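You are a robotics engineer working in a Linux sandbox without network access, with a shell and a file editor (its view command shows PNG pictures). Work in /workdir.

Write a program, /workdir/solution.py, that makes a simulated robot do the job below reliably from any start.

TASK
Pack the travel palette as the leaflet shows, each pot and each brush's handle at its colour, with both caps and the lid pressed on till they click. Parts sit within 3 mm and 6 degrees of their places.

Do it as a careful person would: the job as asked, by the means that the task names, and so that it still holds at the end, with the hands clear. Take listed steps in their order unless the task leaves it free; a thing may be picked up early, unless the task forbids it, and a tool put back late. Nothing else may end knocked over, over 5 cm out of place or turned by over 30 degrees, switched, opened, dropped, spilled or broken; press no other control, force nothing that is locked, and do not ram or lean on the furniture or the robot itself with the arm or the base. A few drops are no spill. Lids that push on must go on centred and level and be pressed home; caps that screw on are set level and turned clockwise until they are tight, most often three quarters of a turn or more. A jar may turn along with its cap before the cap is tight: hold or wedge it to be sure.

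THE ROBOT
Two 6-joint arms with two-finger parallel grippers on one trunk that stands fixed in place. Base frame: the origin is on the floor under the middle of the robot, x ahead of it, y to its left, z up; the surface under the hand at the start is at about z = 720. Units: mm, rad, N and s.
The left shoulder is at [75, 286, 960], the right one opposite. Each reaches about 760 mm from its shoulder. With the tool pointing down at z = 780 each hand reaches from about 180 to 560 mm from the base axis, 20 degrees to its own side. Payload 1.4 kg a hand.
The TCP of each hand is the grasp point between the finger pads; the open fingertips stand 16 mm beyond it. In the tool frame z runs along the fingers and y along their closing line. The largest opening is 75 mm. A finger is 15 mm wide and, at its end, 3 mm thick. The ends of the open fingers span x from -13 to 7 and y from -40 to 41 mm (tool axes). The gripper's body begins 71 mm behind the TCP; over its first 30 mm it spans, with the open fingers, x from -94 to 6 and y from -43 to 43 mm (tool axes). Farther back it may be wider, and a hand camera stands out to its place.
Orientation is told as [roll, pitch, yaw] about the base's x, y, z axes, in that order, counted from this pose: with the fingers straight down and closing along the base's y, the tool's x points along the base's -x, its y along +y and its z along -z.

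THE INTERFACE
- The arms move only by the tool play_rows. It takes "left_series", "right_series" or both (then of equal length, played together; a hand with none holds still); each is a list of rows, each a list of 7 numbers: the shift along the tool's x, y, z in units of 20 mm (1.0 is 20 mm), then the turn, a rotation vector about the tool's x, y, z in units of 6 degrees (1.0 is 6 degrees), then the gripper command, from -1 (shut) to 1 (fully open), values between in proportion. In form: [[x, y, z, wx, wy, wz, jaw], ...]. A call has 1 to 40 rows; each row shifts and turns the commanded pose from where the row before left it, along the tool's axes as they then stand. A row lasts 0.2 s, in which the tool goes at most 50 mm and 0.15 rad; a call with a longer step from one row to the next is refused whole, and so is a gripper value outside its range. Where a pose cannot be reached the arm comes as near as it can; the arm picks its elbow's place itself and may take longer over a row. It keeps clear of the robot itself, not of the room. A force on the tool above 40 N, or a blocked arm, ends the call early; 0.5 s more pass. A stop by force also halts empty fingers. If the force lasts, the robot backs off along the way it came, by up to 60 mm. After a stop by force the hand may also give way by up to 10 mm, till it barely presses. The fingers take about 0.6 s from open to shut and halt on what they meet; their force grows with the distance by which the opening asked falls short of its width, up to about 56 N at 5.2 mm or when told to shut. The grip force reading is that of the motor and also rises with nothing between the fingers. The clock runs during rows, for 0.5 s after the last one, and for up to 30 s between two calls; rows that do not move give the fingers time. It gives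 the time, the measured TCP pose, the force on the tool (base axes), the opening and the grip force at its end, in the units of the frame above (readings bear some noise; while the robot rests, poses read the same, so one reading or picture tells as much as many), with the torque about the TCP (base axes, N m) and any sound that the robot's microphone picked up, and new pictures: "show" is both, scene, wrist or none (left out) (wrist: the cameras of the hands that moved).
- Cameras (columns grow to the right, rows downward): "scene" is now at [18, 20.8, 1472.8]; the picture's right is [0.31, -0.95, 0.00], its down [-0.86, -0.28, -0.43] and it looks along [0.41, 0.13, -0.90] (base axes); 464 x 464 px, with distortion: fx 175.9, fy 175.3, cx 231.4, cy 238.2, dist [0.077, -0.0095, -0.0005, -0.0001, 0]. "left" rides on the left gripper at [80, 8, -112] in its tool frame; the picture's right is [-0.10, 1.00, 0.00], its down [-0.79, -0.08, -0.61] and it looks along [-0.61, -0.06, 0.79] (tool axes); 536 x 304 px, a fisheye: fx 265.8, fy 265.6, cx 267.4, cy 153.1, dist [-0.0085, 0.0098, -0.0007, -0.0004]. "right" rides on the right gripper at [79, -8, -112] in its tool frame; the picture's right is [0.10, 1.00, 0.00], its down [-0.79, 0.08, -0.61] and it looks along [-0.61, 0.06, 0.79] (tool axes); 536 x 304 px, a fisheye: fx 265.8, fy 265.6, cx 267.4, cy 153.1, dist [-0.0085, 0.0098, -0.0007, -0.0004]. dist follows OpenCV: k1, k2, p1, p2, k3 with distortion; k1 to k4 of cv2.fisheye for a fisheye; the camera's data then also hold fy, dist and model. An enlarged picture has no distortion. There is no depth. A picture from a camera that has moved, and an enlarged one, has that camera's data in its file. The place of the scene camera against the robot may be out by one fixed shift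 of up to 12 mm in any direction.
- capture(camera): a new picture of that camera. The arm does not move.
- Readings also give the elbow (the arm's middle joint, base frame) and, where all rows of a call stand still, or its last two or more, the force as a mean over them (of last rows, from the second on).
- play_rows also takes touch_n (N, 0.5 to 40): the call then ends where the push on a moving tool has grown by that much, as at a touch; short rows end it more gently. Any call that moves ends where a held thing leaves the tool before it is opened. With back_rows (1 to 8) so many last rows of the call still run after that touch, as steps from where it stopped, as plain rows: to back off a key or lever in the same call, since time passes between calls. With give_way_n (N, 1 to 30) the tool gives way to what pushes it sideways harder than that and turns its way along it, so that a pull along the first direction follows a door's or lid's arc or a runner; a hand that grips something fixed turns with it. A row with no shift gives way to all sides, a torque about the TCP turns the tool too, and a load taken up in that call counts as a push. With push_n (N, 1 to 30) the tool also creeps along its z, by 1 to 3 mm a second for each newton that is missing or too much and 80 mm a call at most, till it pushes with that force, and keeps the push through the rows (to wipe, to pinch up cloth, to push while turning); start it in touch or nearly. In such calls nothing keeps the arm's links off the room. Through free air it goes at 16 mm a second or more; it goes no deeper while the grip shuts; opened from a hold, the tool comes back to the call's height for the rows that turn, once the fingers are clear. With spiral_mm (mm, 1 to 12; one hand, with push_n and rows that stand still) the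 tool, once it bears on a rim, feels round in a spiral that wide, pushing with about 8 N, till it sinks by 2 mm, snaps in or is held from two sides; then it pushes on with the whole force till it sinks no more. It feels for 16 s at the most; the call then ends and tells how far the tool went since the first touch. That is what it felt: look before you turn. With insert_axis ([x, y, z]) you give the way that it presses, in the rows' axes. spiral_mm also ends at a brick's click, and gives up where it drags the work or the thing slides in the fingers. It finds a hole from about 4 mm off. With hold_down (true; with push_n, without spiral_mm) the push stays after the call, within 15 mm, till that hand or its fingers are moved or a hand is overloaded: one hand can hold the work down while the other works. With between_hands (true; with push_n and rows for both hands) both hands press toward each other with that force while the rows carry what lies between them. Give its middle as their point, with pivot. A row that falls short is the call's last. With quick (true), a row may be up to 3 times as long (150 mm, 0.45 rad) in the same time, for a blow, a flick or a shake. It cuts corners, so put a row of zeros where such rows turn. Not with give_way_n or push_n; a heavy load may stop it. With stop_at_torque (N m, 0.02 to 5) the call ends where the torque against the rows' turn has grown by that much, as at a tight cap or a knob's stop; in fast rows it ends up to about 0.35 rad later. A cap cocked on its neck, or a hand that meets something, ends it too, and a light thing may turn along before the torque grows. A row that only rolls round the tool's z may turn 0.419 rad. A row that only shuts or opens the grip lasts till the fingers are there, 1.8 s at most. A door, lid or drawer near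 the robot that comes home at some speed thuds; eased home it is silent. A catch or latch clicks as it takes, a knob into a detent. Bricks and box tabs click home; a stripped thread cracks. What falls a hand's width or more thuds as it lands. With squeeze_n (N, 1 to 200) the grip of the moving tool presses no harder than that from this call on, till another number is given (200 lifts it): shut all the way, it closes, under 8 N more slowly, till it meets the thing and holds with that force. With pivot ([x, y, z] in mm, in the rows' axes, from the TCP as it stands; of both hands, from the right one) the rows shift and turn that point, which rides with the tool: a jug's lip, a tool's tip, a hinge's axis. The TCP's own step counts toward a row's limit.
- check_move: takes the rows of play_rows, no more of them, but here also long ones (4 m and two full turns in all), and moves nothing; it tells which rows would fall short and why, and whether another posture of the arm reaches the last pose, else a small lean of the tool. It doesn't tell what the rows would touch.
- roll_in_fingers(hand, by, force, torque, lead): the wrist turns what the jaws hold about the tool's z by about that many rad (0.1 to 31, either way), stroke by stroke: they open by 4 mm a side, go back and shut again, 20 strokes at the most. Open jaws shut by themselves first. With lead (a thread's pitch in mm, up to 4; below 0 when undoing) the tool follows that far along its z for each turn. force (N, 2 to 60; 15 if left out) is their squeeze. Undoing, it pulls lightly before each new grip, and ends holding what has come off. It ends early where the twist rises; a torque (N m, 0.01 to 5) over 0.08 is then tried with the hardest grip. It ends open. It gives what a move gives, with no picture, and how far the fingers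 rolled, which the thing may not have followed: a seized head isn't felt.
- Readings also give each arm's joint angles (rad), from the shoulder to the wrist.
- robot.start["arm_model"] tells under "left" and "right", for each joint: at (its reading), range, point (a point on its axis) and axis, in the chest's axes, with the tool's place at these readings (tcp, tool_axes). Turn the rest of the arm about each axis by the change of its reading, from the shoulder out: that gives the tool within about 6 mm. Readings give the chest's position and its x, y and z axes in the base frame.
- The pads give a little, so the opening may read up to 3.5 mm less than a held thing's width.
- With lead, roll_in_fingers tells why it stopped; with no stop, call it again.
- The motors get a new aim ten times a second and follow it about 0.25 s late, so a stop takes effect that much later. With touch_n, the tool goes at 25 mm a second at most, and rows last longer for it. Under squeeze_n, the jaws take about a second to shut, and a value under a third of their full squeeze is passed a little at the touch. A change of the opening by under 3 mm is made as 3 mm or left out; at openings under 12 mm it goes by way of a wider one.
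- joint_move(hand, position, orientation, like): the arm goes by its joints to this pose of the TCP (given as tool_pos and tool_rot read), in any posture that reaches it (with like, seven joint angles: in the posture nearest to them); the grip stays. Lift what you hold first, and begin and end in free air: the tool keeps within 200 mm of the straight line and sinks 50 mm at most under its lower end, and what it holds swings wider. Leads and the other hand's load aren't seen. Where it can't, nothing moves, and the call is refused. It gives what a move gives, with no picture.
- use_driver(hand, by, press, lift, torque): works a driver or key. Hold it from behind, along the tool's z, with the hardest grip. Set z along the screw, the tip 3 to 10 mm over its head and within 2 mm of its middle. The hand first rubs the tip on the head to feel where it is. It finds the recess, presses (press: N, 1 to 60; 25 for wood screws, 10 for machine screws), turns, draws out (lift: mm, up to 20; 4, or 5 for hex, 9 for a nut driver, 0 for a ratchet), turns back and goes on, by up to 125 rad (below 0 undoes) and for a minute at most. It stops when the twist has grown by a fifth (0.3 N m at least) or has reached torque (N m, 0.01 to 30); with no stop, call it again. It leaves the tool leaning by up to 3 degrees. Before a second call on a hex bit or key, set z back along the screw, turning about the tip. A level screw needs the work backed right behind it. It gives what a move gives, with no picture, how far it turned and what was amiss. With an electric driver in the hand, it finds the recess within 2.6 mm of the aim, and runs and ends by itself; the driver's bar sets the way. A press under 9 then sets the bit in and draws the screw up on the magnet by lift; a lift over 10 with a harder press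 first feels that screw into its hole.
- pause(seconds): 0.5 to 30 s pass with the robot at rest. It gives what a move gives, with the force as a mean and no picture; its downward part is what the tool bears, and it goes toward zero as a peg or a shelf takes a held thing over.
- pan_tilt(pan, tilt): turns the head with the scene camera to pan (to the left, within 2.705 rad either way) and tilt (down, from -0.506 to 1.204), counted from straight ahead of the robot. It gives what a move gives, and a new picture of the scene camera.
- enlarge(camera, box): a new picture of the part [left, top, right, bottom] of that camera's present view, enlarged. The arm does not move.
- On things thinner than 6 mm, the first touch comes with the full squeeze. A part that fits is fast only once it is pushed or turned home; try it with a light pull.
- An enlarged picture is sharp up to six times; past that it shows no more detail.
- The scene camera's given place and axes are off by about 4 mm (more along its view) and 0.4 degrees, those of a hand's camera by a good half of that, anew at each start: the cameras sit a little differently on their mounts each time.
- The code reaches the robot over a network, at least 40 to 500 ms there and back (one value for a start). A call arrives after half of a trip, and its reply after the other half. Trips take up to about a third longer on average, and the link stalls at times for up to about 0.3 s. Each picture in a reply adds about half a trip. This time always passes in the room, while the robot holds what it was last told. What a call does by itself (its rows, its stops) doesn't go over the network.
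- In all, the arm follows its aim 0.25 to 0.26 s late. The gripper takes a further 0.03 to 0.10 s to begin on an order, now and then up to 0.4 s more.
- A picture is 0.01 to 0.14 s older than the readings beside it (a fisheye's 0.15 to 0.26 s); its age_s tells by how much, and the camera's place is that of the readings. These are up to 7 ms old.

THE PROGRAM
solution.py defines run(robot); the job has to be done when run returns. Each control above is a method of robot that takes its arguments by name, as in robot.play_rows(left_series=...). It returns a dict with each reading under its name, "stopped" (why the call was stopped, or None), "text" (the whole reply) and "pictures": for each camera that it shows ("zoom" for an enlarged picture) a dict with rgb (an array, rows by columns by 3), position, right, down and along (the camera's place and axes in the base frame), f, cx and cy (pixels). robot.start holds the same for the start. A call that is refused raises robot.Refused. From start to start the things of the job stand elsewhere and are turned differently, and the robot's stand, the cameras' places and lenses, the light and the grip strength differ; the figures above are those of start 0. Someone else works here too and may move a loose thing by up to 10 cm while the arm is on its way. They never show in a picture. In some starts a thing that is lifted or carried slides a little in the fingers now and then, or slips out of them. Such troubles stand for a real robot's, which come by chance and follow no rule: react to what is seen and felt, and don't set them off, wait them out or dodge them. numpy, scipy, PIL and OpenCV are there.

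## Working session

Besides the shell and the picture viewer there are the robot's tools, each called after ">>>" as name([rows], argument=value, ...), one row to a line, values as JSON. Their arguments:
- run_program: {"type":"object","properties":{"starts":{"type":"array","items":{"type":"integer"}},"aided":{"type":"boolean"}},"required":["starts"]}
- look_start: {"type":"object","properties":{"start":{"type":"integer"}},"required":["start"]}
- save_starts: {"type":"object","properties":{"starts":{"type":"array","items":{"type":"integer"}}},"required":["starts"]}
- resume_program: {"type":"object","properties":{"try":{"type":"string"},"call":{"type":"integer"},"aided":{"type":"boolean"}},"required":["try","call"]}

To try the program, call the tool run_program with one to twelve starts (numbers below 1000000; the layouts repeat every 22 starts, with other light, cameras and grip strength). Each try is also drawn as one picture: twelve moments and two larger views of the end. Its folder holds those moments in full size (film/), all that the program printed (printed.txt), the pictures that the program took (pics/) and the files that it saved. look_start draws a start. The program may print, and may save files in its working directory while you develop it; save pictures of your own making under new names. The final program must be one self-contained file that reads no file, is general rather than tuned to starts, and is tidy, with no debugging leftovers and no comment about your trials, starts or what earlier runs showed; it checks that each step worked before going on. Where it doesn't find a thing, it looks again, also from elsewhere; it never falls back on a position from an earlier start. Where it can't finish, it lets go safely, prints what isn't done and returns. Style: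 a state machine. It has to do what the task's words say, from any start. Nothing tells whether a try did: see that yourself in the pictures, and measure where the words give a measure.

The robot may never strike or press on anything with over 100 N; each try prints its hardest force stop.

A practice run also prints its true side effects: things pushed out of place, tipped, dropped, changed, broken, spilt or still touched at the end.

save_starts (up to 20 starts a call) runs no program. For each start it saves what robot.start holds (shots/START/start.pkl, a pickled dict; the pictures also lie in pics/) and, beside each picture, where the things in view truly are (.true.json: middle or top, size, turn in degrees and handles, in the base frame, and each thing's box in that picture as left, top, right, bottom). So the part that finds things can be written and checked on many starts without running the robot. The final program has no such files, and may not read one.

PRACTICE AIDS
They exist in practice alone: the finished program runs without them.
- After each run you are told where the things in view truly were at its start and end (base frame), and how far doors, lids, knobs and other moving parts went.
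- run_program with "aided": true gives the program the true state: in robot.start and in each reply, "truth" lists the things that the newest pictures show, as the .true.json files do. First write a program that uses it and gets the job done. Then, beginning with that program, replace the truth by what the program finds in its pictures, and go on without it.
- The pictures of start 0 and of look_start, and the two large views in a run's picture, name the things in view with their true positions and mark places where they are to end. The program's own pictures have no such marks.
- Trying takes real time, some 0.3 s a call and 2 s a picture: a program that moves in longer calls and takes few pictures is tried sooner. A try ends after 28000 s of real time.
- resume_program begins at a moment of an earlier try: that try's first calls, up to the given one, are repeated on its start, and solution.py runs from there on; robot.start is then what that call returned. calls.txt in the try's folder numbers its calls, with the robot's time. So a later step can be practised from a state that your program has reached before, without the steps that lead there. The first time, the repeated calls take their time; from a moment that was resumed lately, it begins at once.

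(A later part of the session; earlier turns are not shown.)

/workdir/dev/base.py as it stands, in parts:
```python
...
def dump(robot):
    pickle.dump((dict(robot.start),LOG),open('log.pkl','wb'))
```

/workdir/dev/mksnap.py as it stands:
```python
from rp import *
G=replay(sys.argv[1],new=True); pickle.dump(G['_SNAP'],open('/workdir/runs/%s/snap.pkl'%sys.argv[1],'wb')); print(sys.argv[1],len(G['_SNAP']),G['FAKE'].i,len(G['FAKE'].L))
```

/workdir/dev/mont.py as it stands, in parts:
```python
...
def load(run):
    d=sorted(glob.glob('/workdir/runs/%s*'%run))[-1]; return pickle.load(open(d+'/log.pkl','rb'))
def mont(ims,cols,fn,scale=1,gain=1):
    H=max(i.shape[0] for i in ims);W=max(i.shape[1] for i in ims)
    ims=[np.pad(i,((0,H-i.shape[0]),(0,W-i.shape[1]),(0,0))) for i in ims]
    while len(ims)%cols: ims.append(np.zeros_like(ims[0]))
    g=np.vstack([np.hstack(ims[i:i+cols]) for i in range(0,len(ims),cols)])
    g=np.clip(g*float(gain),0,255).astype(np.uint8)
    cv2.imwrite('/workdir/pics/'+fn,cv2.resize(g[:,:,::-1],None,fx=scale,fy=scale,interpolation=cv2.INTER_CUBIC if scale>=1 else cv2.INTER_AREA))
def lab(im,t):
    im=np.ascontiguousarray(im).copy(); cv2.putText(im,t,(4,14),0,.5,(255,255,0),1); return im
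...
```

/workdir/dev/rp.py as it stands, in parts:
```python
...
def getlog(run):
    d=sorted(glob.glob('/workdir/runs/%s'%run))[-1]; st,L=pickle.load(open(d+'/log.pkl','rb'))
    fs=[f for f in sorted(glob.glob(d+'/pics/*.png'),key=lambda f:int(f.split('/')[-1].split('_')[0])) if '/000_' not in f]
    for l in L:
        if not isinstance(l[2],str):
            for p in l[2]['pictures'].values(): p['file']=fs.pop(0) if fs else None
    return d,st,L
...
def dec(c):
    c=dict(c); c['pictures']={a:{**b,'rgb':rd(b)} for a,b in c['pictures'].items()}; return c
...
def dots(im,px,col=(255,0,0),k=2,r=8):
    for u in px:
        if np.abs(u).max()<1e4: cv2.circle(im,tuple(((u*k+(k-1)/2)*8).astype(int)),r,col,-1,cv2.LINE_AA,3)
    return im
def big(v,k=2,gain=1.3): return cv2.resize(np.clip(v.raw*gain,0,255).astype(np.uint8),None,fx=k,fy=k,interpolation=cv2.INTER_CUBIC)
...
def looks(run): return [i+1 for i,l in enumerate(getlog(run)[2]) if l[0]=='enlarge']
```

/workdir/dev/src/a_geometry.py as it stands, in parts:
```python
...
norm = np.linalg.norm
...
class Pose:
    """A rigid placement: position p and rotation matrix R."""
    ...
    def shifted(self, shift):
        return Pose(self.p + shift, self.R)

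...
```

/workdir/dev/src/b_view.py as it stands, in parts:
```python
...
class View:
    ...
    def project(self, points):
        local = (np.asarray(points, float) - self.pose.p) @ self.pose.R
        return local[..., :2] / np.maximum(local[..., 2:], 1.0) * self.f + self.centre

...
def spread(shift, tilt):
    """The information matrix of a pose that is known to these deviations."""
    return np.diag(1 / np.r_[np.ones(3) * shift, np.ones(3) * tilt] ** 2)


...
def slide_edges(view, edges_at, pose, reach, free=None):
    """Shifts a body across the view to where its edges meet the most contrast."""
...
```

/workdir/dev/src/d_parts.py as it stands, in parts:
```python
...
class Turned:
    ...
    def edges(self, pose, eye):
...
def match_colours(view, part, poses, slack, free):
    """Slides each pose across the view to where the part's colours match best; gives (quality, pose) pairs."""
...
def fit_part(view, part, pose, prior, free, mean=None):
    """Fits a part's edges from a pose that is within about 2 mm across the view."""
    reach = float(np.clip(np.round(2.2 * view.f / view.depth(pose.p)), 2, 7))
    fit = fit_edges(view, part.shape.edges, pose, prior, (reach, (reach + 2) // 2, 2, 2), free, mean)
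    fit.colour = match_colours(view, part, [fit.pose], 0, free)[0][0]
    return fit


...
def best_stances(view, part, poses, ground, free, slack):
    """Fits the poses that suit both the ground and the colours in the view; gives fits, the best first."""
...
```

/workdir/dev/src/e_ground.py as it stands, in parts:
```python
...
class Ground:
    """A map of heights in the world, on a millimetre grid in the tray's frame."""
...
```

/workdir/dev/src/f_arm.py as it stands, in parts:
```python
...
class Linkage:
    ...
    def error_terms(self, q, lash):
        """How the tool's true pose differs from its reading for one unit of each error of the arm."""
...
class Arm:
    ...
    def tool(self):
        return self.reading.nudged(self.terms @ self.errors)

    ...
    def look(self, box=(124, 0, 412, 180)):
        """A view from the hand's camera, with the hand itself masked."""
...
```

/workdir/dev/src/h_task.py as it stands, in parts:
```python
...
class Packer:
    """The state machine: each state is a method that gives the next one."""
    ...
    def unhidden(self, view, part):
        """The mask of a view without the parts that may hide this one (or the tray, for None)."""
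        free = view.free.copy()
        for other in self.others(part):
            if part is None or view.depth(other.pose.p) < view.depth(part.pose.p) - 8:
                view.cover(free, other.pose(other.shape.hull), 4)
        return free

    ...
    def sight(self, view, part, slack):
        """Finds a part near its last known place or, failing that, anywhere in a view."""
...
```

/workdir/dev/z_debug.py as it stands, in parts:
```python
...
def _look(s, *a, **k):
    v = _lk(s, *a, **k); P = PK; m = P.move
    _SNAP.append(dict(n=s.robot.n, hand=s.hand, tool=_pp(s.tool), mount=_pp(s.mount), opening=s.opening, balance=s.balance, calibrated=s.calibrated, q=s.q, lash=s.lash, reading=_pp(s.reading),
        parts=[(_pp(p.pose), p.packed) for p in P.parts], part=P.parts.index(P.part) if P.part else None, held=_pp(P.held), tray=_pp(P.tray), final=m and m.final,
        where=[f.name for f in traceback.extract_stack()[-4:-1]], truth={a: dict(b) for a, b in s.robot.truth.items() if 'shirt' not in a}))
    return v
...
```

```bash
cd /workdir; cat runs/013_start0/printed.txt | tail -60 | cut -c1-250; python - <<'E'
import pickle
st,L=pickle.load(open('/workdir/runs/013_start0/log.pkl','rb'))
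print(st.keys()); print(st['arm_model']); print(L[5][2]['text'][:1500])
E
```

```text
END calls 671 time 1038 cpu 41 packed 14
dict_keys(['stopped', 'text', 'time_s', 'left_tool_pos', 'left_tool_rot', 'left_contact_force', 'left_moment', 'left_opening', 'left_grip_force', 'left_joint angles', 'left_elbow', 'right_tool_pos', 'right_tool_rot', 'right_contact_force', 'right_moment', 'right_opening', 'right_grip_force', 'right_joint angles', 'right_elbow', 'chest position', 'chest axes', 'head pan, tilt', 'truth', 'pictures', 'arm_model'])
{'left': {'at': [0.75241, 0.26459, 0.0, 1.45176, 1.42209, 1.56032, 0.74962], 'range': [[-2.58309, 3.01942], [-1.53589, 2.05949], [0.0, 0.0], [0.03491, 3.05433], [-1.53589, 1.53589], [0.03491, 3.10669], [-2.05949, 2.05949]], 'point': [[60.0, 300.0, -40.9], [74.6, 286.3, 0.0], [74.6, 286.3, 0.0], [125.0, 239.1, 254.8], [308.3, 67.5, 278.6], [337.3, 40.4, 204.7], [308.3, 67.0, 169.3]], 'axis': [[0.0, 0.0, -1.0], [0.6834, 0.73, 0.0], [0.0, 0.0, 0.0], [0.6834, 0.73, 0.0], [0.6834, 0.73, 0.0], [0.73, -0.6834, 0.003], [0.005, 0.0097, 0.9999]], 'slides': [False, False, False, False, False, False, False], 'tcp': [263.7, 65.9, 38.5], 'tool_axes': [[-1.0, 0.003, 0.005], [0.0029, 1.0, -0.0097], [-0.005, -0.0097, -0.9999]]}, 'right': {'at': [0.43755, 0.09791, 0.0, 1.64358, 1.39731, 1.56504, 0.4386], 'range': [[-2.58309, 3.01942], [-1.53589, 2.05949], [0.0, 0.0], [0.03491, 3.05433], [-1.53589, 1.53589], [0.03491, 3.10669], [-2.05949, 2.05949]], 'point': [[60.0, -300.0, -40.9], [78.1, -291.5, 0.0], [78.1, -291.5, 0.0], [101.5, -280.6, 262.7], [329.4, -173.9, 280.2], [365.4, -157.1, 206.3], [329.6, -173.6, 170.9]], 'axis': [[0.0, 0.0, 1.0], [-0.4238, 0.9058, 0.0], [0.0, 0.0, 0.0], [-0.4238, 0.9058, 0.0], [-0.4238, 0.9058, 0.0], [-0.9058, -0.4238, -0.0027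], [0.0, 0.0064, -1.0]], 'slides': [False, False, False, False, False, False, False], 'tcp': [285.6, -172.7, 39.9], 'tool_axes': [[-1.0, 0.0009, 0.0], [0.001, 1.0, 0.0064], [0.0, 0.0064, -1.0]]}}
5.02 times; it has an f, cx and cy of its own
```

```bash
cd /workdir; for s in 1 20 5 4 10 7 19; do echo == $s; grep -v "inspect\|lower from\|grasp open" runs/013_start$s/debug.txt | cut -c1-150 | tail -14; done
```

```text
== 1
#236 360s PLAN lemon yellow pot right 0/0>48/0 final
lemon yellow pot: packed [-0.1  0.1 -0.6] [ 1.4 -0.4 -0. ] 0.65 0.59
#262 396s PLAN raw sienna pot right 0/14>36/14 final
raw sienna pot: packed [0.4 0.7 0.8] [ 0.2 -0.3 -0. ] 0.69 0.49
#292 440s PLAN burnt sienna pot right 12/14>36/14 final
burnt sienna pot: packed [0.1 0.5 1. ] [-0.7 -0.   0. ] 0.69 0.53
#321 481s PLAN titanium white pot right 0/24>59/24 final
Trouble in seat: the titanium white pot stays 11 mm above its place
Trouble in survey: the right arm falls short of its aim
Trouble in survey: the right arm falls short of its aim
Trouble in survey: the right arm falls short of its aim
Trouble in survey: the right arm falls short of its aim
Trouble in survey: the right arm falls short of its aim
END calls 382 time 566 cpu 26 packed 7
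== 20
Trouble in carry: the right arm falls short of its aim
#264 SURVEY tray [365.3 280.5 729. ] ['blue pot cap']
#265 392s PLAN raw sienna pot left -109/34>-144/-47 [225.5   0.9 749.2]
Trouble in carry: the left arm falls short of its aim
#284 SURVEY tray [365.3 280.5 729. ] ['blue pot cap']
#285 430s PLAN raw sienna pot left -113/35>-144/-47 [225.5   0.9 749.2]
Trouble in carry: the left arm falls short of its aim
#304 SURVEY tray [365.3 280.5 729. ] ['blue pot cap']
#305 468s PLAN raw sienna pot left -128/0>-60/0 [225.3 -49.1 746.1]
Trouble in approach: the left arm falls short of its aim
#312 SURVEY tray [365.3 280.5 729. ] ['blue pot cap']
#313 492s PLAN raw sienna pot left -128/0>-60/0 [225.3 -49.1 746.1]
Trouble in approach: the left arm falls short of its aim
END calls 316 time 500 cpu 51 packed 5
== 5
#10 20s PLAN cadmium red pot right 0/14>36/14 final
#19 33s PLAN cadmium red pot right 0/19>36/19 final
cadmium red pot: packed [1.2 0.7 0.5] [ 1.1 -0.3  0. ] 0.7 0.58
#73 90s PLAN sap green pot right 0/24>36/24 final
sap green pot: packed [0.5 0.6 0.6] [-0.2 -0.1 -0. ] 0.68 0.54
#107 130s PLAN lamp black pot right -4/25>150/25 [278.2   3.9 746.1]
#133 167s PLAN lamp black pot right 152/-44>36/37 [278.2   3.9 749.2]
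Trouble in approach: the right arm falls short of its aim
Trouble in survey: the right arm falls short of its aim
Trouble in survey: the right arm falls short of its aim
Trouble in survey: the right arm falls short of its aim
Trouble in survey: the right arm falls short of its aim
Trouble in survey: the right arm falls short of its aim
END calls 157 time 195 cpu 15 packed 2
== 4
Trouble in grasp: the raw sienna pot isn't between the fingers
#328 SURVEY tray [513.6 223.9 729. ] []
#329 485s PLAN raw sienna pot right 24/49>48/49 [372.9 -45.3 747.2]
Trouble in grasp: the raw sienna pot isn't between the fingers
#339 SURVEY tray [513.6 223.9 729. ] []
#340 508s PLAN raw sienna pot right 24/49>48/49 [372.9 -45.3 747.2]
Trouble in grasp: the raw sienna pot isn't between the fingers
#350 SURVEY tray [513.6 223.9 729. ] []
#351 531s PLAN raw sienna pot right 24/49>48/49 [372.9 -45.3 747.2]
Trouble in grasp: the raw sienna pot isn't between the fingers
#361 SURVEY tray [513.6 223.9 729. ] []
#362 554s PLAN raw sienna pot right 24/49>48/49 [372.9 -45.3 747.2]
Trouble in grasp: the raw sienna pot isn't between the fingers
END calls 367 time 561 cpu 45 packed 5
== 10
Trouble in grasp: the burnt sienna pot isn't between the fingers
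#369 SURVEY tray [512.   81.9 729. ] []
#370 584s PLAN burnt sienna pot right 0/0>12/0 [373.    1.9 747.3]
Trouble in grasp: the burnt sienna pot isn't between the fingers
#380 SURVEY tray [512.   81.9 729. ] []
#381 605s PLAN burnt sienna pot right 0/0>12/0 [373.    1.9 747.3]
Trouble in grasp: the burnt sienna pot isn't between the fingers
#391 SURVEY tray [512.   81.9 729. ] []
#392 626s PLAN burnt sienna pot right 0/0>12/0 [373.    1.9 747.3]
Trouble in grasp: the burnt sienna pot isn't between the fingers
#402 SURVEY tray [512.   81.9 729. ] []
#403 648s PLAN burnt sienna pot right 0/0>12/0 [373.    1.9 747.3]
Trouble in grasp: the burnt sienna pot isn't between the fingers
END calls 408 time 654 cpu 48 packed 6
== 7
Trouble in calibrate: the right hand couldn't find its bearings
#106 SURVEY tray [405.1 284.6 729. ] []
#107 216s PLAN lamp black pot right 24/9>59/10 [267.   74.  747.3]
Trouble in calibrate: the right hand couldn't find its bearings
#122 SURVEY tray [405.1 284.6 729. ] []
#123 255s PLAN lamp black pot right 24/9>48/9 [267.2  24.  747.3]
Trouble in calibrate: the right hand couldn't find its bearings
#137 SURVEY tray [405.1 284.6 729. ] []
#138 292s PLAN lamp black pot right 24/9>48/9 [267.2  24.  747.3]
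Trouble in calibrate: the right hand couldn't find its bearings
#153 SURVEY tray [405.1 284.6 729. ] []
#154 331s PLAN lamp black pot right 24/9>48/9 [267.2  24.  747.3]
Trouble in calibrate: the right hand couldn't find its bearings
END calls 163 time 348 cpu 43 packed 2
== 19
#122 169s PLAN sap green pot left -48/4>0/4 final
sap green pot: packed [ 0.6 -0.1  1. ] [ 0.9 -0.5  0. ] 0.75 0.58
Trouble in choose: the lamp black pot isn't in sight
#154 SURVEY tray [463.  226.5 729. ] ['lamp black pot']
Trouble in choose: the lamp black pot isn't in sight
#157 SURVEY tray [463.  226.5 729. ] ['lamp black pot']
Trouble in choose: the lamp black pot isn't in sight
#160 SURVEY tray [463.  226.5 729. ] ['lamp black pot']
Trouble in choose: the lamp black pot isn't in sight
#163 SURVEY tray [463.  226.5 729. ] ['lamp black pot']
Trouble in choose: the lamp black pot isn't in sight
#166 SURVEY tray [463.  226.5 729. ] ['lamp black pot']
Trouble in choose: the lamp black pot isn't in sight
END calls 166 time 209 cpu 35 packed 2
```

```bash
cd /workdir; python - <<'E'
import pickle,glob,collections,re
for d in sorted(glob.glob('/workdir/runs/013_*')):
    st,L=pickle.load(open(d+'/log.pkl','rb'))
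    k=0
    for i,(n,a,r) in enumerate(L):
        if isinstance(r,str): print(d[-8:],i+1,'REFUSED',r[:200]); continue
        t=r['text']
        if 'reach' in t or 'short' in t:
            l=[x for x in t.split('\n') if 'reach' in x or 'short' in x]
            k+=1
            if k<4:
                h='left' if 'left_series' in a else 'right'
                print(d[-8:],i+1,h,r[h+'_tool_pos'],r[h+'_joint angles'],l[0][:330])
E
```

```text
3_start0 88 left [538.2, 144.5, 875.1] [0.279, 1.21, 0.0, 0.335, 1.517, 1.674, 0.899] left hand out of reach, approached as far as the arm can: row 4 (row 4: joint 4 at its end (1 is at the shoulder); short by 6.0 mm and 0.0 rad)
3_start0 149 left [536.9, 195.9, 870.5] [0.171, 1.215, 0.0, 0.353, 1.524, 1.59, 0.586] left hand out of reach, approached as far as the arm can: row 4 (row 4: joint 4 at its end (1 is at the shoulder); short by 10.0 mm and 0.0 rad)
3_start0 629 right [449.0, 42.5, 820.1] [0.698, 1.337, 0.0, 0.3, 1.389, 1.656, 0.653] right hand out of reach, approached as far as the arm can: row 2 (row 2: the arm can't take that pose from this posture; short by 21.0 mm and 0.017 rad)
3_start1 364 right [344.1, 188.6, 874.7] [1.031, 1.206, 0.0, 0.368, 1.166, 1.531, 0.017] right hand out of reach, approached as far as the arm can: row 5 (row 5: the arm can't take that pose from this posture; short by 6.0 mm and 0.0 rad)
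3_start1 365 right [164.2, -292.8, 929.2] [-0.314, -0.682, 0.0, 2.477, 1.213, 1.431, 0.37] right hand out of reach, approached as far as the arm can: row 16 (row 16: the arm would meet the robot's body; short by 34.0 mm and 0.105 rad)
3_start1 366 right [164.2, -292.8, 929.3] [-0.314, -0.682, 0.0, 2.477, 1.213, 1.429, 0.368] right hand out of reach, approached as far as the arm can: row 1 (row 1: the arm would meet the robot's body; short by 35.0 mm and 0.105 rad)
_start10 104 left [590.6, 47.2, 859.8] [0.433, 1.269, 0.0, 0.321, 1.084, 1.494, -0.15] left hand out of reach, approached as far as the arm can: row 4 (row 4: the arm can't take that pose from this posture; short by 20.0 mm and 0.0 rad)
_start10 163 left [589.5, 98.8, 864.5] [0.377, 1.23, 0.0, 0.36, 1.161, 1.665, 0.168] left hand out of reach, approached as far as the arm can: row 3 (row 3: the arm can't take that pose from this posture; short by 10.0 mm and 0.0 rad)
_start10 220 left [584.1, 153.6, 847.2] [0.272, 1.255, 0.0, 0.363, 1.239, 1.543, -0.119] left hand out of reach, approached as far as the arm can: row 3 (row 3: the arm can't take that pose from this posture; short by 11.0 mm and 0.0 rad)
_start20 238 left [220.3, -32.7, 792.8] [1.155, 0.443, 0.0, 2.084, 0.276, 1.501, -0.571] left hand out of reach, approached as far as the arm can: row 7 (row 7: the arm would meet the robot's body; short by 3.0 mm and 0.105 rad)
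_start20 239 left [220.1, -32.8, 792.9] [1.155, 0.443, 0.0, 2.084, 0.274, 1.503, -0.571] left hand out of reach, approached as far as the arm can: row 1 (row 1: the arm would meet the robot's body; short by 2.0 mm and 0.105 rad)
_start20 240 left [220.1, -32.8, 792.9] [1.155, 0.443, 0.0, 2.084, 0.274, 1.503, -0.571] left hand out of reach, approached as far as the arm can: row 1 (row 1: the arm would meet the robot's body; short by 2.0 mm and 0.105 rad)
3_start4 88 left [594.7, 186.9, 846.8] [0.209, 1.271, 0.0, 0.33, 1.304, 1.763, 0.815] left hand out of reach, approached as far as the arm can: row 3 (row 3: the arm can't take that pose from this posture; short by 19.0 mm and 0.0 rad)
3_start5 134 right [270.5, 5.6, 797.1] [1.112, 0.606, 0.0, 1.805, 0.764, 1.627, -1.494] right hand out of reach, approached as far as the arm can: row 7 (row 7: the arm would meet the robot's body; short by 1.0 mm and 0.105 rad)
3_start5 135 right [270.5, 5.6, 797.2] [1.112, 0.606, 0.0, 1.805, 0.764, 1.627, -1.494] right hand out of reach, approached as far as the arm can: row 1 (row 1: the arm would meet the robot's body; short by 0.0 mm and 0.087 rad)
3_start5 136 right [270.5, 5.6, 797.2] [1.112, 0.606, 0.0, 1.805, 0.764, 1.627, -1.494] right hand out of reach, approached as far as the arm can: row 1 (row 1: the arm would meet the robot's body; short by 0.0 mm and 0.105 rad)
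```

```bash
cd /workdir/dev; cat lib.py mont.py a2.py a5.py; python - <<'E'
import pickle
st,L=pickle.load(open('/workdir/runs/013_start1/log.pkl','rb'))
print(L[363][2]['text'][:700]); print(len(L[363][1]['right_series']),len(L[364][1]['right_series']))
print({k:v for k,v in L[363][2].items() if k not in('text','truth')}.keys())
for t in st['truth']: print({k:v for k,v in t.items() if k!='box' and k!='boxes'})
E
```

```text
import glob,pickle,time,sys
exec(''.join(open(f).read() for f in sorted(glob.glob('/workdir/dev/src/*.py'))))
from mont import *
np.set_printoptions(precision=2,suppress=True,linewidth=200)
R010=[110,111,114,115,116,117,119,120,124,128,129,130]
def dots(im,px,col=(255,0,0),k=2,r=8):
    for u in px:
        if np.abs(u).max()<1e4: cv2.circle(im,tuple(((u*k+(k-1)/2)*8).astype(int)),r,col,-1,cv2.LINE_AA,3)
    return im
def big(v,k=2,gain=1.3): return cv2.resize(np.clip(v.raw*gain,0,255).astype(np.uint8),None,fx=k,fy=k,interpolation=cv2.INTER_CUBIC)
def tool(r,h): return Pose(r[h+'_tool_pos'],Rotation.from_euler('xyz',r[h+'_tool_rot']).as_matrix()@TOOL_DOWN)
import pickle,sys,cv2,numpy as np,glob
def load(run):
    d=sorted(glob.glob('/workdir/runs/%s*'%run))[-1]; return pickle.load(open(d+'/log.pkl','rb'))
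def mont(ims,cols,fn,scale=1,gain=1):
    H=max(i.shape[0] for i in ims);W=max(i.shape[1] for i in ims)
    ims=[np.pad(i,((0,H-i.shape[0]),(0,W-i.shape[1]),(0,0))) for i in ims]
    while len(ims)%cols: ims.append(np.zeros_like(ims[0]))
    g=np.vstack([np.hstack(ims[i:i+cols]) for i in range(0,len(ims),cols)])
    g=np.clip(g*float(gain),0,255).astype(np.uint8)
    cv2.imwrite('/workdir/pics/'+fn,cv2.resize(g[:,:,::-1],None,fx=scale,fy=scale,interpolation=cv2.INTER_CUBIC if scale>=1 else cv2.INTER_AREA))
def lab(im,t):
    im=np.ascontiguousarray(im).copy(); cv2.putText(im,t,(4,14),0,.5,(255,255,0),1); return im
def scat(x,y,xl,yl,title='',size=(260,220),cols=None):
    im=np.full((size[1],size[0],3),255,np.uint8); f=lambda a,b:(int((a-xl[0])/(xl[1]-xl[0])*size[0]),int(size[1]-(b-yl[0])/(yl[1]-yl[0])*size[1]))
    st=10**np.floor(np.log10((yl[1]-yl[0])/2))
    for g in np.arange(np.ceil(yl[0]/st)*st,yl[1],st): cv2.line(im,f(xl[0],g),f(xl[1],g),(225,225,225) if abs(g)>1e-9 else (120,120,120))
    cv2.line(im,f(0,yl[0]),f(0,yl[1]),(120,120,120)); cv2.rectangle(im,(0,0),(size[0]-1,size[1]-1),0)
    for i,(a,b) in enumerate(zip(x,y)): cv2.circle(im,f(np.clip(a,*xl),np.clip(b,*yl)),2,(200,0,0) if cols is None else tuple(int(v) for v in cols[i]),-1)
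    cv2.putText(im,title,(4,14),0,.45,(0,0,200),1); return im
from lib import *
from rp import getlog
import os
class F:
    def __init__(s,st): s.start=st
def records(run):
    d,st,L=getlog(run); arms={h:Arm(F(st),h) for h in('left','right')}; cmd={h:arms[h].command for h in arms}; rec=[]
    for i,(n,k,r) in enumerate(L):
        if n!='play_rows' or isinstance(r,str): continue
        h='left' if 'left_series' in k else 'right'; a=arms[h]; rows=np.array(k[h+'_series'])
        for w in rows: cmd[h]=cmd[h]@Pose(w[:3]*20,turn(w[3:6]*6*DEG))
        a.read(r); c=cmd[h]; qc=a.links.solve(c.p[None],c.R[None],a.q[None])[0][0]; p,R,pt,ax=a.links.chain(a.q[None])
        rec.append(dict(n=i+1,hand=h,qc=qc,q=a.q.copy(),J=a.links.jacobian(p,pt,ax)[0],F=a.force,M=np.array(r[h+'_moment']),rows=len(rows),stop=r['stopped'],p=a.reading.p,R=a.reading.R,cp=c.p,jaw=rows[-1,6],heard=r.get('heard'),t=r['time_s'],qr=np.array(r[h+'_joint angles'])))
        if r['stopped']: cmd[h]=a.reading
    return rec
if __name__=='__main__':
    D={os.path.basename(d):records(os.path.basename(d)) for d in sorted(glob.glob('/workdir/runs/013_*'))}
    pickle.dump(D,open('/tmp/fr.pkl','wb'))
    import matplotlib; matplotlib.use('Agg'); import matplotlib.pyplot as plt
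    fig,ax=plt.subplots(4,6,figsize=(20,11))
    for row,(run,h) in enumerate([('013_start0','left'),('013_start0','right'),('013_start8','left'),('013_start13','right')]):
        R=[r for r in D[run] if r['hand']==h]; q=np.array([r['q'] for r in R]); qc=np.array([r['qc'] for r in R]); dq=np.diff(q,axis=0)*1e3; lag=(qc-q)[1:]*1e3
        for j in range(6):
            ax[row,j].scatter(np.arcsinh(dq[:,j]/2),lag[:,j],s=8,c=np.arange(len(dq))); ax[row,j].set_ylim(-40,40); ax[row,j].grid()
    plt.tight_layout(); plt.savefig('/workdir/pics/m.png',dpi=85)
from rp import *
import sys
np.set_printoptions(precision=1,suppress=True,linewidth=200)
def moved(run,thr=1.5):
    d,st,L=getlog(run); last={}
    for i,(n,k,r) in enumerate(L):
        if isinstance(r,str): continue
        ch=[]
        for t in r.get('truth') or []:
            c=np.array(t['centre']); 
            if t['name'] in last and np.linalg.norm(c-last[t['name']])>thr and 'shirt' not in t['name']: ch.append('%s%s'%(t['name'].replace(' pot','')[-10:],(c-last[t['name']]).astype(int)))
            last[t['name']]=c
        if ch: yield i+1,ch
if __name__=='__main__':
    for n,ch in moved(sys.argv[1]):
        if n>int(sys.argv[2]): print(n,*ch)
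time_s: 542.5
left_tool_pos: [34.8, 578.4, 951.8]
left_tool_rot: [0.037, 0.024, 1.586]
left_contact_force: [0.5, -1.7, -0.4]
left_moment: [0.05, 0.0, -0.02]
left_opening: 41.6
left_grip_force: 0.1
left_joint angles: [-1.632, 0.222, 0.0, 1.696, 1.248, 1.607, -0.045]
left_elbow: [55.0, 377.9, 1217.9]
right_tool_pos: [344.1, 188.6, 874.7]
right_tool_rot: [0.049, -0.4, 1.013]
right_contact_force: [-0.9, -2.1, 0.6]
right_moment: [0.02, -0.03, 0.0]
right_opening: 40.9
right_grip_force: 0.1
right_joint angles: [1.031, 1.206, 0.0, 0.368, 1.166, 1.531, 0.017]
right_elbow: [197.2, -70.8, 1053.9]
right hand out of reach, approached as far as the arm can: row 5 (row 5: the arm can't take that pose from 
31 25
dict_keys(['stopped', 'time_s', 'left_tool_pos', 'left_tool_rot', 'left_contact_force', 'left_moment', 'left_opening', 'left_grip_force', 'left_joint angles', 'left_elbow', 'right_tool_pos', 'right_tool_rot', 'right_contact_force', 'right_moment', 'right_opening', 'right_grip_force', 'right_joint angles', 'right_elbow', 'right hand out of reach, approached as far as the arm can', "right joints allow a turn about the tool's z of", 'chest position', 'chest axes', 'head pan, tilt', 'pictures'])
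{'name': 'cobalt blue pot', 'centre': [350.0, -265.0, 745.0], 'size': [34.0, 34.0, 33.0], 'yaw': -90.0, 'tilt': 0, 'foot_top_z': [729.0, 762.0]}
{'name': 'lamp black pot', 'centre': [545.0, -332.0, 747.0], 'size': [35.0, 35.0, 37.0], 'yaw': -90.0, 'tilt': 0, 'foot_top_z': [729.0, 766.0]}
{'name': 'sap green pot', 'centre': [415.0, -332.0, 747.0], 'size': [35.0, 35.0, 37.0], 'yaw': -90.0, 'tilt': 0, 'foot_top_z': [729.0, 766.0]}
{'name': 'cadmium red pot', 'centre': [480.0, -265.0, 747.0], 'size': [35.0, 35.0, 37.0], 'yaw': -90.0, 'tilt': 0, 'foot_top_z': [729.0, 766.0]}
{'name': 'titanium white pot', 'centre': [350.0, -332.0, 745.0], 'size': [34.0, 34.0, 33.0], 'yaw': -90.0, 'tilt': 0, 'foot_top_z': [729.0, 762.0]}
{'name': 'burnt sienna pot', 'centre': [415.0, -265.0, 747.0], 'size': [35.0, 35.0, 37.0], 'yaw': -90.0, 'tilt': 0, 'foot_top_z': [729.0, 766.0]}
{'name': 'raw sienna pot', 'centre': [569.0, -278.0, 747.0], 'size': [35.0, 35.0, 37.0], 'yaw': -173.0, 'tilt': 0, 'foot_top_z': [729.0, 766.0]}
{'name': 'lemon yellow pot', 'centre': [480.0, -332.0, 747.0], 'size': [35.0, 35.0, 37.0], 'yaw': -90.0, 'tilt': 0, 'foot_top_z': [729.0, 766.0]}
{'name': 'short flat brush', 'centre': [408.0, -166.0, 749.0], 'size': [14.0, 11.0, 195.0], 'yaw': -90.0, 'tilt': 90, 'foot_top_z': [742.0, 756.0]}
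{'name': 'fan blender brush', 'centre': [407.0, -119.0, 749.0], 'size': [31.0, 11.0, 195.0], 'yaw': -90.0, 'tilt': 90, 'foot_top_z': [740.0, 757.0]}
{'name': 'sable brush', 'centre': [408.0, -211.0, 749.0], 'size': [11.0, 11.0, 195.0], 'yaw': -90.0, 'tilt': 90, 'foot_top_z': [742.0, 755.0]}
{'name': 'blue pot cap', 'centre': [285.0, -265.0, 735.0], 'size': [35.0, 35.0, 12.0], 'yaw': -90.0, 'tilt': 0, 'foot_top_z': [729.0, 741.0]}
{'name': 'white pot cap', 'centre': [241.0, -346.0, 732.0], 'size': [35.0, 35.0, 12.0], 'yaw': -152.0, 'tilt': 22, 'foot_top_z': [718.0, 746.0]}
{'name': 'travel palette lid', 'centre': [389.0, 436.0, 752.0], 'size': [318.0, 223.0, 48.0], 'yaw': -4.0, 'tilt': 3, 'foot_top_z': [720.0, 785.0]}
{'name': 'palette tray', 'centre': [415.0, 80.0, 742.0], 'size': [318.0, 223.0, 26.0], 'yaw': -90.0, 'tilt': 0, 'foot_top_z': [729.0, 755.0]}
{'name': 'palette board', 'centre': [415.0, 80.0, 735.0], 'size': [880.0, 330.0, 30.0], 'yaw': -90.0, 'tilt': 0, 'foot_top_z': [720.0, 750.0]}
```

```bash
cd /workdir/dev; python - <<'E'
import pickle
st,L=pickle.load(open('/workdir/runs/013_start1/log.pkl','rb'))
print(L[363][2]['text'][640:1500]); print(L[362][2]['text'][560:1200])
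import collections,glob
c=collections.Counter()
for d in glob.glob('/workdir/runs/013_*'):
    st,L=pickle.load(open(d+'/log.pkl','rb'))
    for n,a,r in L:
        if not isinstance(r,str):
            for k in r: c[k]+=1
print([ (k,v) for k,v in c.items() if not k.startswith(('left_','right_'))])
E
grep -n "raw sienna\|Trouble" ../runs/013_start4/debug.txt | head -8; grep -n "burnt sienna\|red pot\|Trouble" ../runs/013_start10/debug.txt | head -12
python -c "
from rp import *
print([n for n in looks('013_start4') if 300<n<330],[n for n in looks('013_start10') if n<50 or 340<n<385])"
```

```text
he arm can: row 5 (row 5: the arm can't take that pose from this posture; short by 6.0 mm and 0.0 rad)
right joints allow a turn about the tool's z of: [2.094, -2.094]
chest position: [0.1, -0.2, 960.0]
chest axes: [[1.0, 0.0, 0.0], [0.0, 1.0, 0.0], [0.0, 0.0, 1.0]]
head pan, tilt: [0.056, 1.0]
right_elbow: [197.0, -70.0, 1053.1]
left joints allow a turn about the tool's z of: [2.094, -2.094]
chest position: [0.1, -0.2, 960.0]
chest axes: [[1.0, 0.0001, 0.0], [-0.0001, 1.0, 0.0], [0.0, 0.0, 1.0]]
head pan, tilt: [0.056, 1.0]
[('stopped', 3615), ('text', 3615), ('time_s', 2824), ("left joints allow a turn about the tool's z of", 1462), ('chest position', 2824), ('chest axes', 2824), ('head pan, tilt', 2824), ('truth', 3615), ('pictures', 3615), ("right joints allow a turn about the tool's z of", 1342), ('2.87 times; it has an f, cx and cy of its own', 1), ('4.67 times; it has an f, cx and cy of its own', 7), ('4.71 times; it has an f, cx and cy of its own', 6), ('5.10 times; it has an f, cx and cy of its own', 6), ('4.95 times; it has an f, cx and cy of its own', 6), ('1.23 times; it has an f, cx and cy of its own', 96), ('1.45 times; it has an f, cx and cy of its own', 550), ('left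 hand out of reach, approached as far as the arm can', 27), ('2.70 times; it has an f, cx and cy of its own', 1), ('4.06 times; it has an f, cx and cy of its own', 8), ('4.02 times; it has an f, cx and cy of its own', 6), ('3.98 times; it has an f, cx and cy of its own', 6), ('4.53 times; it has an f, cx and cy of its own', 6), ('3.06 times; it has an f, cx and cy of its own', 1), ('3.46 times; it has an f, cx and cy of its own', 6), ('4.87 times; it has an f, cx and cy of its own', 6), ('right hand out of reach, approached as far as the arm can', 37), ('3.04 times; it has an f, cx and cy of its own', 1), ('4.17 times; it has an f, cx and cy of its own', 7), ('3.71 times; it has an f, cx and cy of its own', 6), ('4.88 times; it has an f, cx and cy of its own', 6), ('3.62 times; it has an f, cx and cy of its own', 1), ('5.13 times; it has an f, cx and cy of its own', 8), ('5.19 times; it has an f, cx and cy of its own', 3), ('4.82 times; it has an f, cx and cy of its own', 8), ('6.04 times; it has an f, cx and cy of its own', 2), ('heard', 4), ('3.34 times; it has an f, cx and cy of its own', 1), ('5.03 times; it has an f, cx and cy of its own', 1), ('5.08 times; it has an f, cx and cy of its own', 1), ('5.24 times; it has an f, cx and cy of its own', 1), ('5.31 times; it has an f, cx and cy of its own', 1), ('2.77 times; it has an f, cx and cy of its own', 1), ('4.18 times; it has an f, cx and cy of its own', 2), ('4.28 times; it has an f, cx and cy of its own', 1), ('4.29 times; it has an f, cx and cy of its own', 1), ('3.08 times; it has an f, cx and cy of its own', 1), ('4.63 times; it has an f, cx and cy of its own', 1), ('4.91 times; it has an f, cx and cy of its own', 6), ('4.89 times; it has an f, cx and cy of its own', 6), ('3.59 times; it has an f, cx and cy of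 its own', 1), ('5.79 times; it has an f, cx and cy of its own', 6), ('3.36 times; it has an f, cx and cy of its own', 1), ('5.02 times; it has an f, cx and cy of its own', 1), ('4.97 times; it has an f, cx and cy of its own', 2), ('4.86 times; it has an f, cx and cy of its own', 1), ('5.49 times; it has an f, cx and cy of its own', 1)]
60:#306 436s PLAN raw sienna pot right 24/49>48/49 [372.9 -45.3 747.2]
61:Trouble in grasp: the raw sienna pot isn't between the fingers
63:#318 462s PLAN raw sienna pot right 24/49>48/49 [372.9 -45.3 747.2]
64:Trouble in grasp: the raw sienna pot isn't between the fingers
66:#329 485s PLAN raw sienna pot right 24/49>48/49 [372.9 -45.3 747.2]
67:Trouble in grasp: the raw sienna pot isn't between the fingers
69:#340 508s PLAN raw sienna pot right 24/49>48/49 [372.9 -45.3 747.2]
70:Trouble in grasp: the raw sienna pot isn't between the fingers
2:#10 23s PLAN cadmium red pot right -59/34>36/34 final
3:#21 40s PLAN cadmium red pot right -108/0>12/0 [373.  -48.1 747.3]
8:#49 90s PLAN cadmium red pot left -24/24>-24/24 final
9:#58 105s PLAN cadmium red pot left -24/29>-36/29 final
10:Trouble in grasp: the cadmium red pot isn't between the fingers
12:#70 134s PLAN cadmium red pot left -24/29>-36/29 final
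17:cadmium red pot: packed [ 0.8 -0.9  0.3] [-0.2 -0.6  0. ] 0.69 0.51
68:#358 559s PLAN burnt sienna pot right 0/0>12/0 [373.    1.9 747.3]
69:Trouble in grasp: the burnt sienna pot isn't between the fingers
71:#370 584s PLAN burnt sienna pot right 0/0>12/0 [373.    1.9 747.3]
72:Trouble in grasp: the burnt sienna pot isn't between the fingers
74:#381 605s PLAN burnt sienna pot right 0/0>12/0 [373.    1.9 747.3]
[305, 308, 311, 315, 316, 317, 320, 323, 326, 327, 328] [4, 6, 7, 8, 9, 15, 17, 19, 21, 23, 26, 32, 35, 47, 341, 344, 357, 360, 363, 367, 368, 369, 372, 375, 378, 379, 380, 383]
```

```bash
cd /workdir/dev; cat > sn.py <<'E'
"""Rebuild wrist views from snap.pkl for offline tests."""
from lib import *
from rp import getlog,dec
class FR:
    class Refused(Exception): pass
    def __init__(s,st): s.start=st
_C={}
def load(run):
    if run not in _C:
        d,st,L=getlog(run); _C[run]=(st,L,{s['n']:s for s in pickle.load(open(d+'/snap.pkl','rb'))})
    return _C[run]
def PP(x): return None if x is None else Pose(*x)
def state(run,n):
    st,L,S=load(run); s=S[n]; P=Packer(FR(st)); P.tray=PP(s['tray']); P.ground=Ground(P.tray)
    for p,(pose,packed) in zip(P.parts,s['parts']): p.pose,p.packed=PP(pose),packed
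    P.part=None if s['part'] is None else P.parts[s['part']]; P.held=PP(s['held'])
    arm=P.arms[s['hand']=='right']; arm.mount=PP(s['mount']); arm.opening=s['opening']; arm.balance=s['balance']; arm.calibrated=s['calibrated']
    arm.reading=PP(s['tool']); arm.q=s['q']; arm.lash=s['lash']; arm.terms=arm.links.error_terms(arm.q[None],arm.lash)[0]
    pic=dec(L[n-1][2])['pictures']['zoom']
    arm.take_reading=lambda *a: None
    class R:
        def enlarge(self,**k): return {'pictures':{'zoom':pic}}
    arm.robot=R(); view=arm.look()
    return P,arm,view,s
def draw(view,part,pose,im=None,col=(255,0,0),k=1):
    im=big(view,k,1.2) if im is None else im
    pts=part.shape.edges(pose,view.pose.p)[0]; return dots(im,view.project(pts),col,k,6)
def truth_of(s,part):
    for k,t in s['truth'].items():
        if k==part.name or (part.kind=='lid' and 'lid' in k): return t
E
cat > e6.py <<'E'
from sn import *
ims=[]
for run,ns in (('013_start4',(308,311)),('013_start10',(360,363))):
    for n in ns:
        P,arm,v,s=state(run,n); part=P.part; im=draw(v,part,part.pose)
        old=part.pose; fit=P.sight(v,part,22 if 'approach' in s['where'] else 6)
        fs=best_stances(v,part,[part.pose],P.ground,P.unhidden(v,part),6)
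        print(run,n,s['where'],old.p,fit and (fit.pose.p,round(fit.support,2),round(fit.colour,2)),[(f.pose.p,round(f.support,2),round(f.colour,2)) for f in fs],truth_of(s,part)['centre'],P.tray.p,s['truth']['palette tray']['centre'])
        if fit: draw(v,part,fit.pose,im,(0,255,0))
        ims.append(lab(im,str(n)))
mont(ims,2,'m.png')
E
python e6.py
```

```text
013_start4 308 ['run', 'run', 'approach'] [710.45 -92.04 738.25] (array([710.37, -92.76, 739.14]), 0.91, np.float64(0.34)) [(array([710.37, -92.76, 739.14]), 0.91, np.float64(0.34))] [714.0, -85.0, 738.0] [513.57 223.85 729.  ] [515.0, 230.0, 742.0]
013_start4 311 ['run', 'g', 'grasp'] [709.81 -92.69 738.25] None [(array([708.04, -94.41, 736.86]), 0.7, np.float64(-0.06))] [714.0, -85.0, 738.0] [513.57 223.85 729.  ] [515.0, 230.0, 742.0]
013_start10 360 ['run', 'run', 'approach'] [ 511.93 -263.38  747.25] (array([ 512.19, -263.36,  747.21]), 0.83, np.float64(0.72)) [(array([ 512.19, -263.36,  747.21]), 0.83, np.float64(0.72))] [515.0, -265.0, 747.0] [511.97  81.88 729.  ] [515.0, 80.0, 742.0]
013_start10 363 ['run', 'g', 'grasp'] [ 511.97 -263.38  747.25] None [(array([ 514.9 , -263.19,  744.21]), 0.54, np.float64(0.15))] [515.0, -265.0, 747.0] [511.97  81.88 729.  ] [515.0, 80.0, 742.0]
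```

View /workdir/pics/m.png

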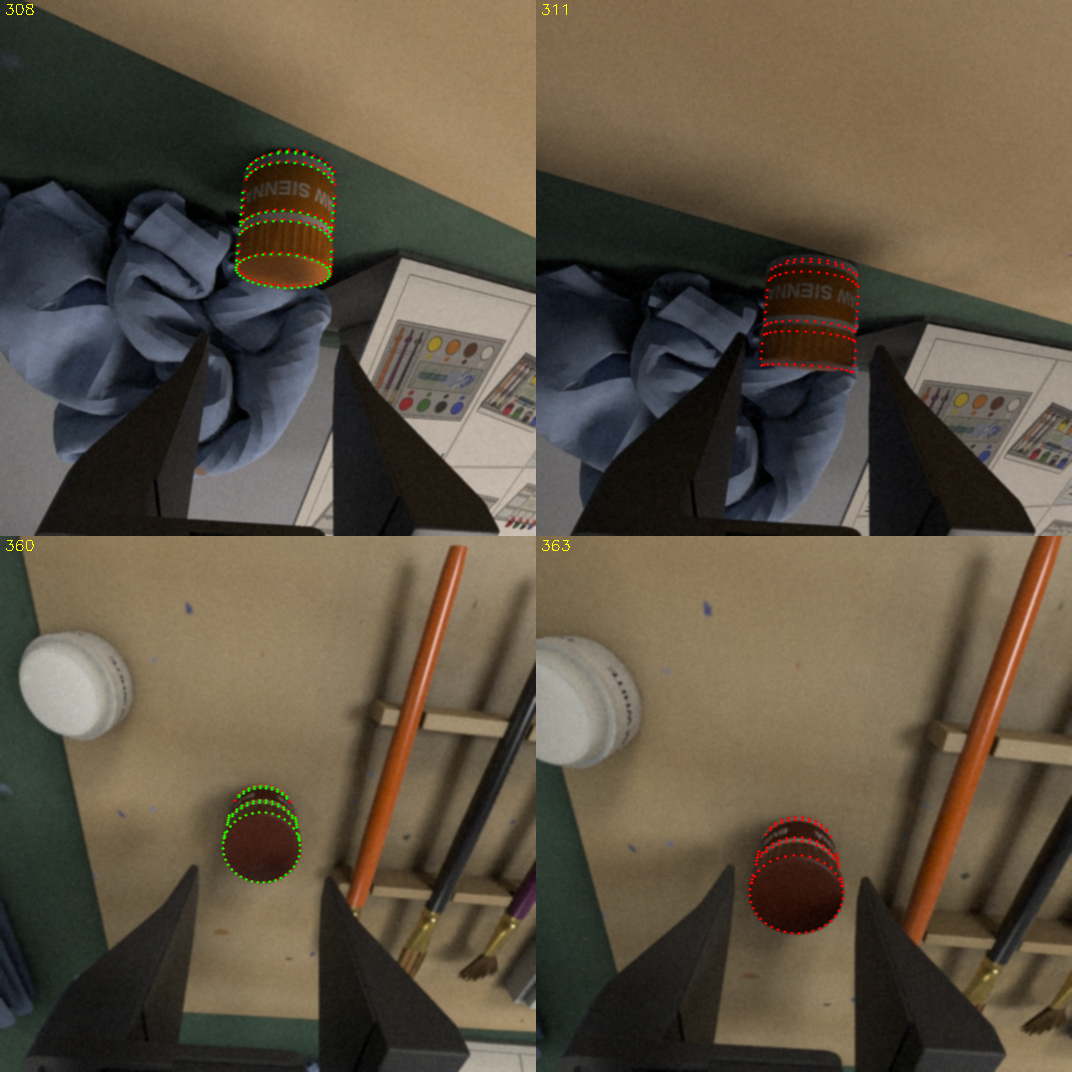

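```bash
cd /workdir/dev; cat > e7.py <<'E'
from sn import *
import sys
rows=[]
for d in sorted(glob.glob('/workdir/runs/013_*')):
    run=d.split('/')[-1]; st,L,S=load(run)
    for n,s in S.items():
        w=s['where'][-1]
        if w=='calibrate': continue
        P,arm,v,s=state(run,n); part=P.part
        pose=arm.tool@P.held if w=='inspect' else part.pose
        if pose is None: continue
        free=v.free if w=='inspect' else P.unhidden(v,part)
        st_=slide_edges(v,part.shape.edges,pose,12,free)
        fits=[fit_part(v,part,p,spread(4,.05),free) for p in [pose,st_]+[q for _,q in match_colours(v,part,[pose],8,free)]]
        f=max(fits,key=lambda f:f.score)
        away=[fit_part(v,part,pose.shifted(np.array([a,b,0])),spread(4,.05),free) for a,b in ((25,0),(0,25),(-25,0),(0,-25))]
        g=max(away,key=lambda f:f.score)
        rows.append((run,n,w,part.name,f.support,f.colour,norm(f.pose.p-pose.p),g.support,g.colour,int(np.argmax([x.score for x in fits])),f.matched))
    _C=sys.modules['sn']._C; _C.clear()
pickle.dump(rows,open('/tmp/sc.pkl','wb'))
import collections
G=collections.defaultdict(list)
for r in rows: G[r[3]].append(r)
for k,v in G.items():
    a=np.array([r[4:9] for r in v]); print('%-20s n%3d support'%(k,len(v)),np.percentile(a[:,0],[0,5,50]),'colour',np.percentile(a[:,1],[0,5,50]),'sum',np.percentile(a[:,0]+a[:,1],[0,5,50]),'false sup',np.percentile(a[:,3],[50,100]),'sum',np.percentile(a[:,3]+a[:,4],[50,95,100]))
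for r in rows:
    if r[4]+r[5]<.85: print(r[0][4:],r[1],r[2],r[3],np.array(r[4:]))
E
time OMP_NUM_THREADS=1 python e7.py
```

```text
cadmium red pot      n 92 support [0.59 0.68 0.91] colour [-0.07  0.05  0.53] sum [0.86 0.94 1.38] false sup [0.2 0.4] sum [-0.02  0.34  0.43]
sap green pot        n 84 support [0.65 0.7  0.9 ] colour [0.24 0.29 0.68] sum [1.07 1.16 1.56] false sup [0.2  0.38] sum [0.04 0.24 0.43]
lamp black pot       n 83 support [0.49 0.69 0.89] colour [0.27 0.38 0.64] sum [0.99 1.16 1.5 ] false sup [0.21 0.45] sum [0.14 0.42 0.64]
cobalt blue pot      n 50 support [0.64 0.72 0.82] colour [0.53 0.58 0.71] sum [1.2  1.29 1.55] false sup [0.23 0.35] sum [-0.18  0.18  0.39]
lemon yellow pot     n 45 support [0.65 0.68 0.92] colour [0.15 0.33 0.6 ] sum [0.96 1.22 1.55] false sup [0.2  0.34] sum [-0.01  0.19  0.2 ]
raw sienna pot       n 62 support [0.65 0.71 0.86] colour [-0.07 -0.    0.49] sum [0.65 0.71 1.35] false sup [0.28 0.5 ] sum [0.01 0.39 0.6 ]
burnt sienna pot     n 37 support [0.7  0.73 0.89] colour [0.05 0.12 0.57] sum [0.96 1.01 1.46] false sup [0.19 0.37] sum [-0.09  0.24  0.36]
titanium white pot   n 29 support [0.6  0.71 0.86] colour [-0.07  0.06  0.58] sum [0.76 0.85 1.36] false sup [0.23 0.38] sum [0.41 0.75 0.8 ]
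white pot cap        n 15 support [0.86 0.88 0.92] colour [0.52 0.54 0.74] sum [1.45 1.46 1.63] false sup [0.19 0.45] sum [-0.14  0.92  0.92]
blue pot cap         n 11 support [0.4  0.53 0.91] colour [0.51 0.59 0.83] sum [0.91 1.12 1.74] false sup [0.17 0.47] sum [-0.13  0.58  1.04]
short flat brush     n 10 support [0.62 0.7  0.88] colour [0.2  0.21 0.35] sum [0.83 0.98 1.23] false sup [0.75 0.85] sum [1.   1.2  1.25]
fan blender brush    n 10 support [0.83 0.86 0.93] colour [0.45 0.46 0.52] sum [1.35 1.37 1.45] false sup [0.76 0.86] sum [1.24 1.37 1.38]
sable brush          n 12 support [0.86 0.86 0.91] colour [0.5  0.54 0.63] sum [1.46 1.47 1.52] false sup [0.67 0.85] sum [1.3  1.45 1.51]
lid                  n 10 support [0.9  0.9  0.92] colour [0.72 0.73 0.8 ] sum [1.66 1.66 1.7 ] false sup [0.49 0.59] sum [0.86 1.11 1.16]
start13 379 inspect titanium white pot [ 0.86 -0.02  0.21  0.26  0.12  0.   48.  ]
start13 388 inspect titanium white pot [ 0.82 -0.07  0.03  0.19  0.12  0.   46.  ]
start4 311 grasp raw sienna pot [ 0.72 -0.07  2.46  0.42 -0.51  2.   73.  ]
start4 323 grasp raw sienna pot [ 0.67  0.04  0.92  0.47 -0.5   0.   68.  ]
start4 334 grasp raw sienna pot [ 0.75 -0.04  2.2   0.39 -0.53  0.   76.  ]
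start4 345 grasp raw sienna pot [ 0.74 -0.04  1.09  0.48 -0.5   1.   75.  ]
start4 356 grasp raw sienna pot [ 0.72 -0.01  0.69  0.48 -0.5   0.   73.  ]
start4 367 grasp raw sienna pot [ 0.79  0.05  2.22  0.35 -0.45  0.   95.  ]
start8 495 verify short flat brush [ 0.62  0.21  3.44  0.48 -0.34  2.   56.  ]
real	1m7.390s
user	1m6.163s
sys	0m0.995s
```

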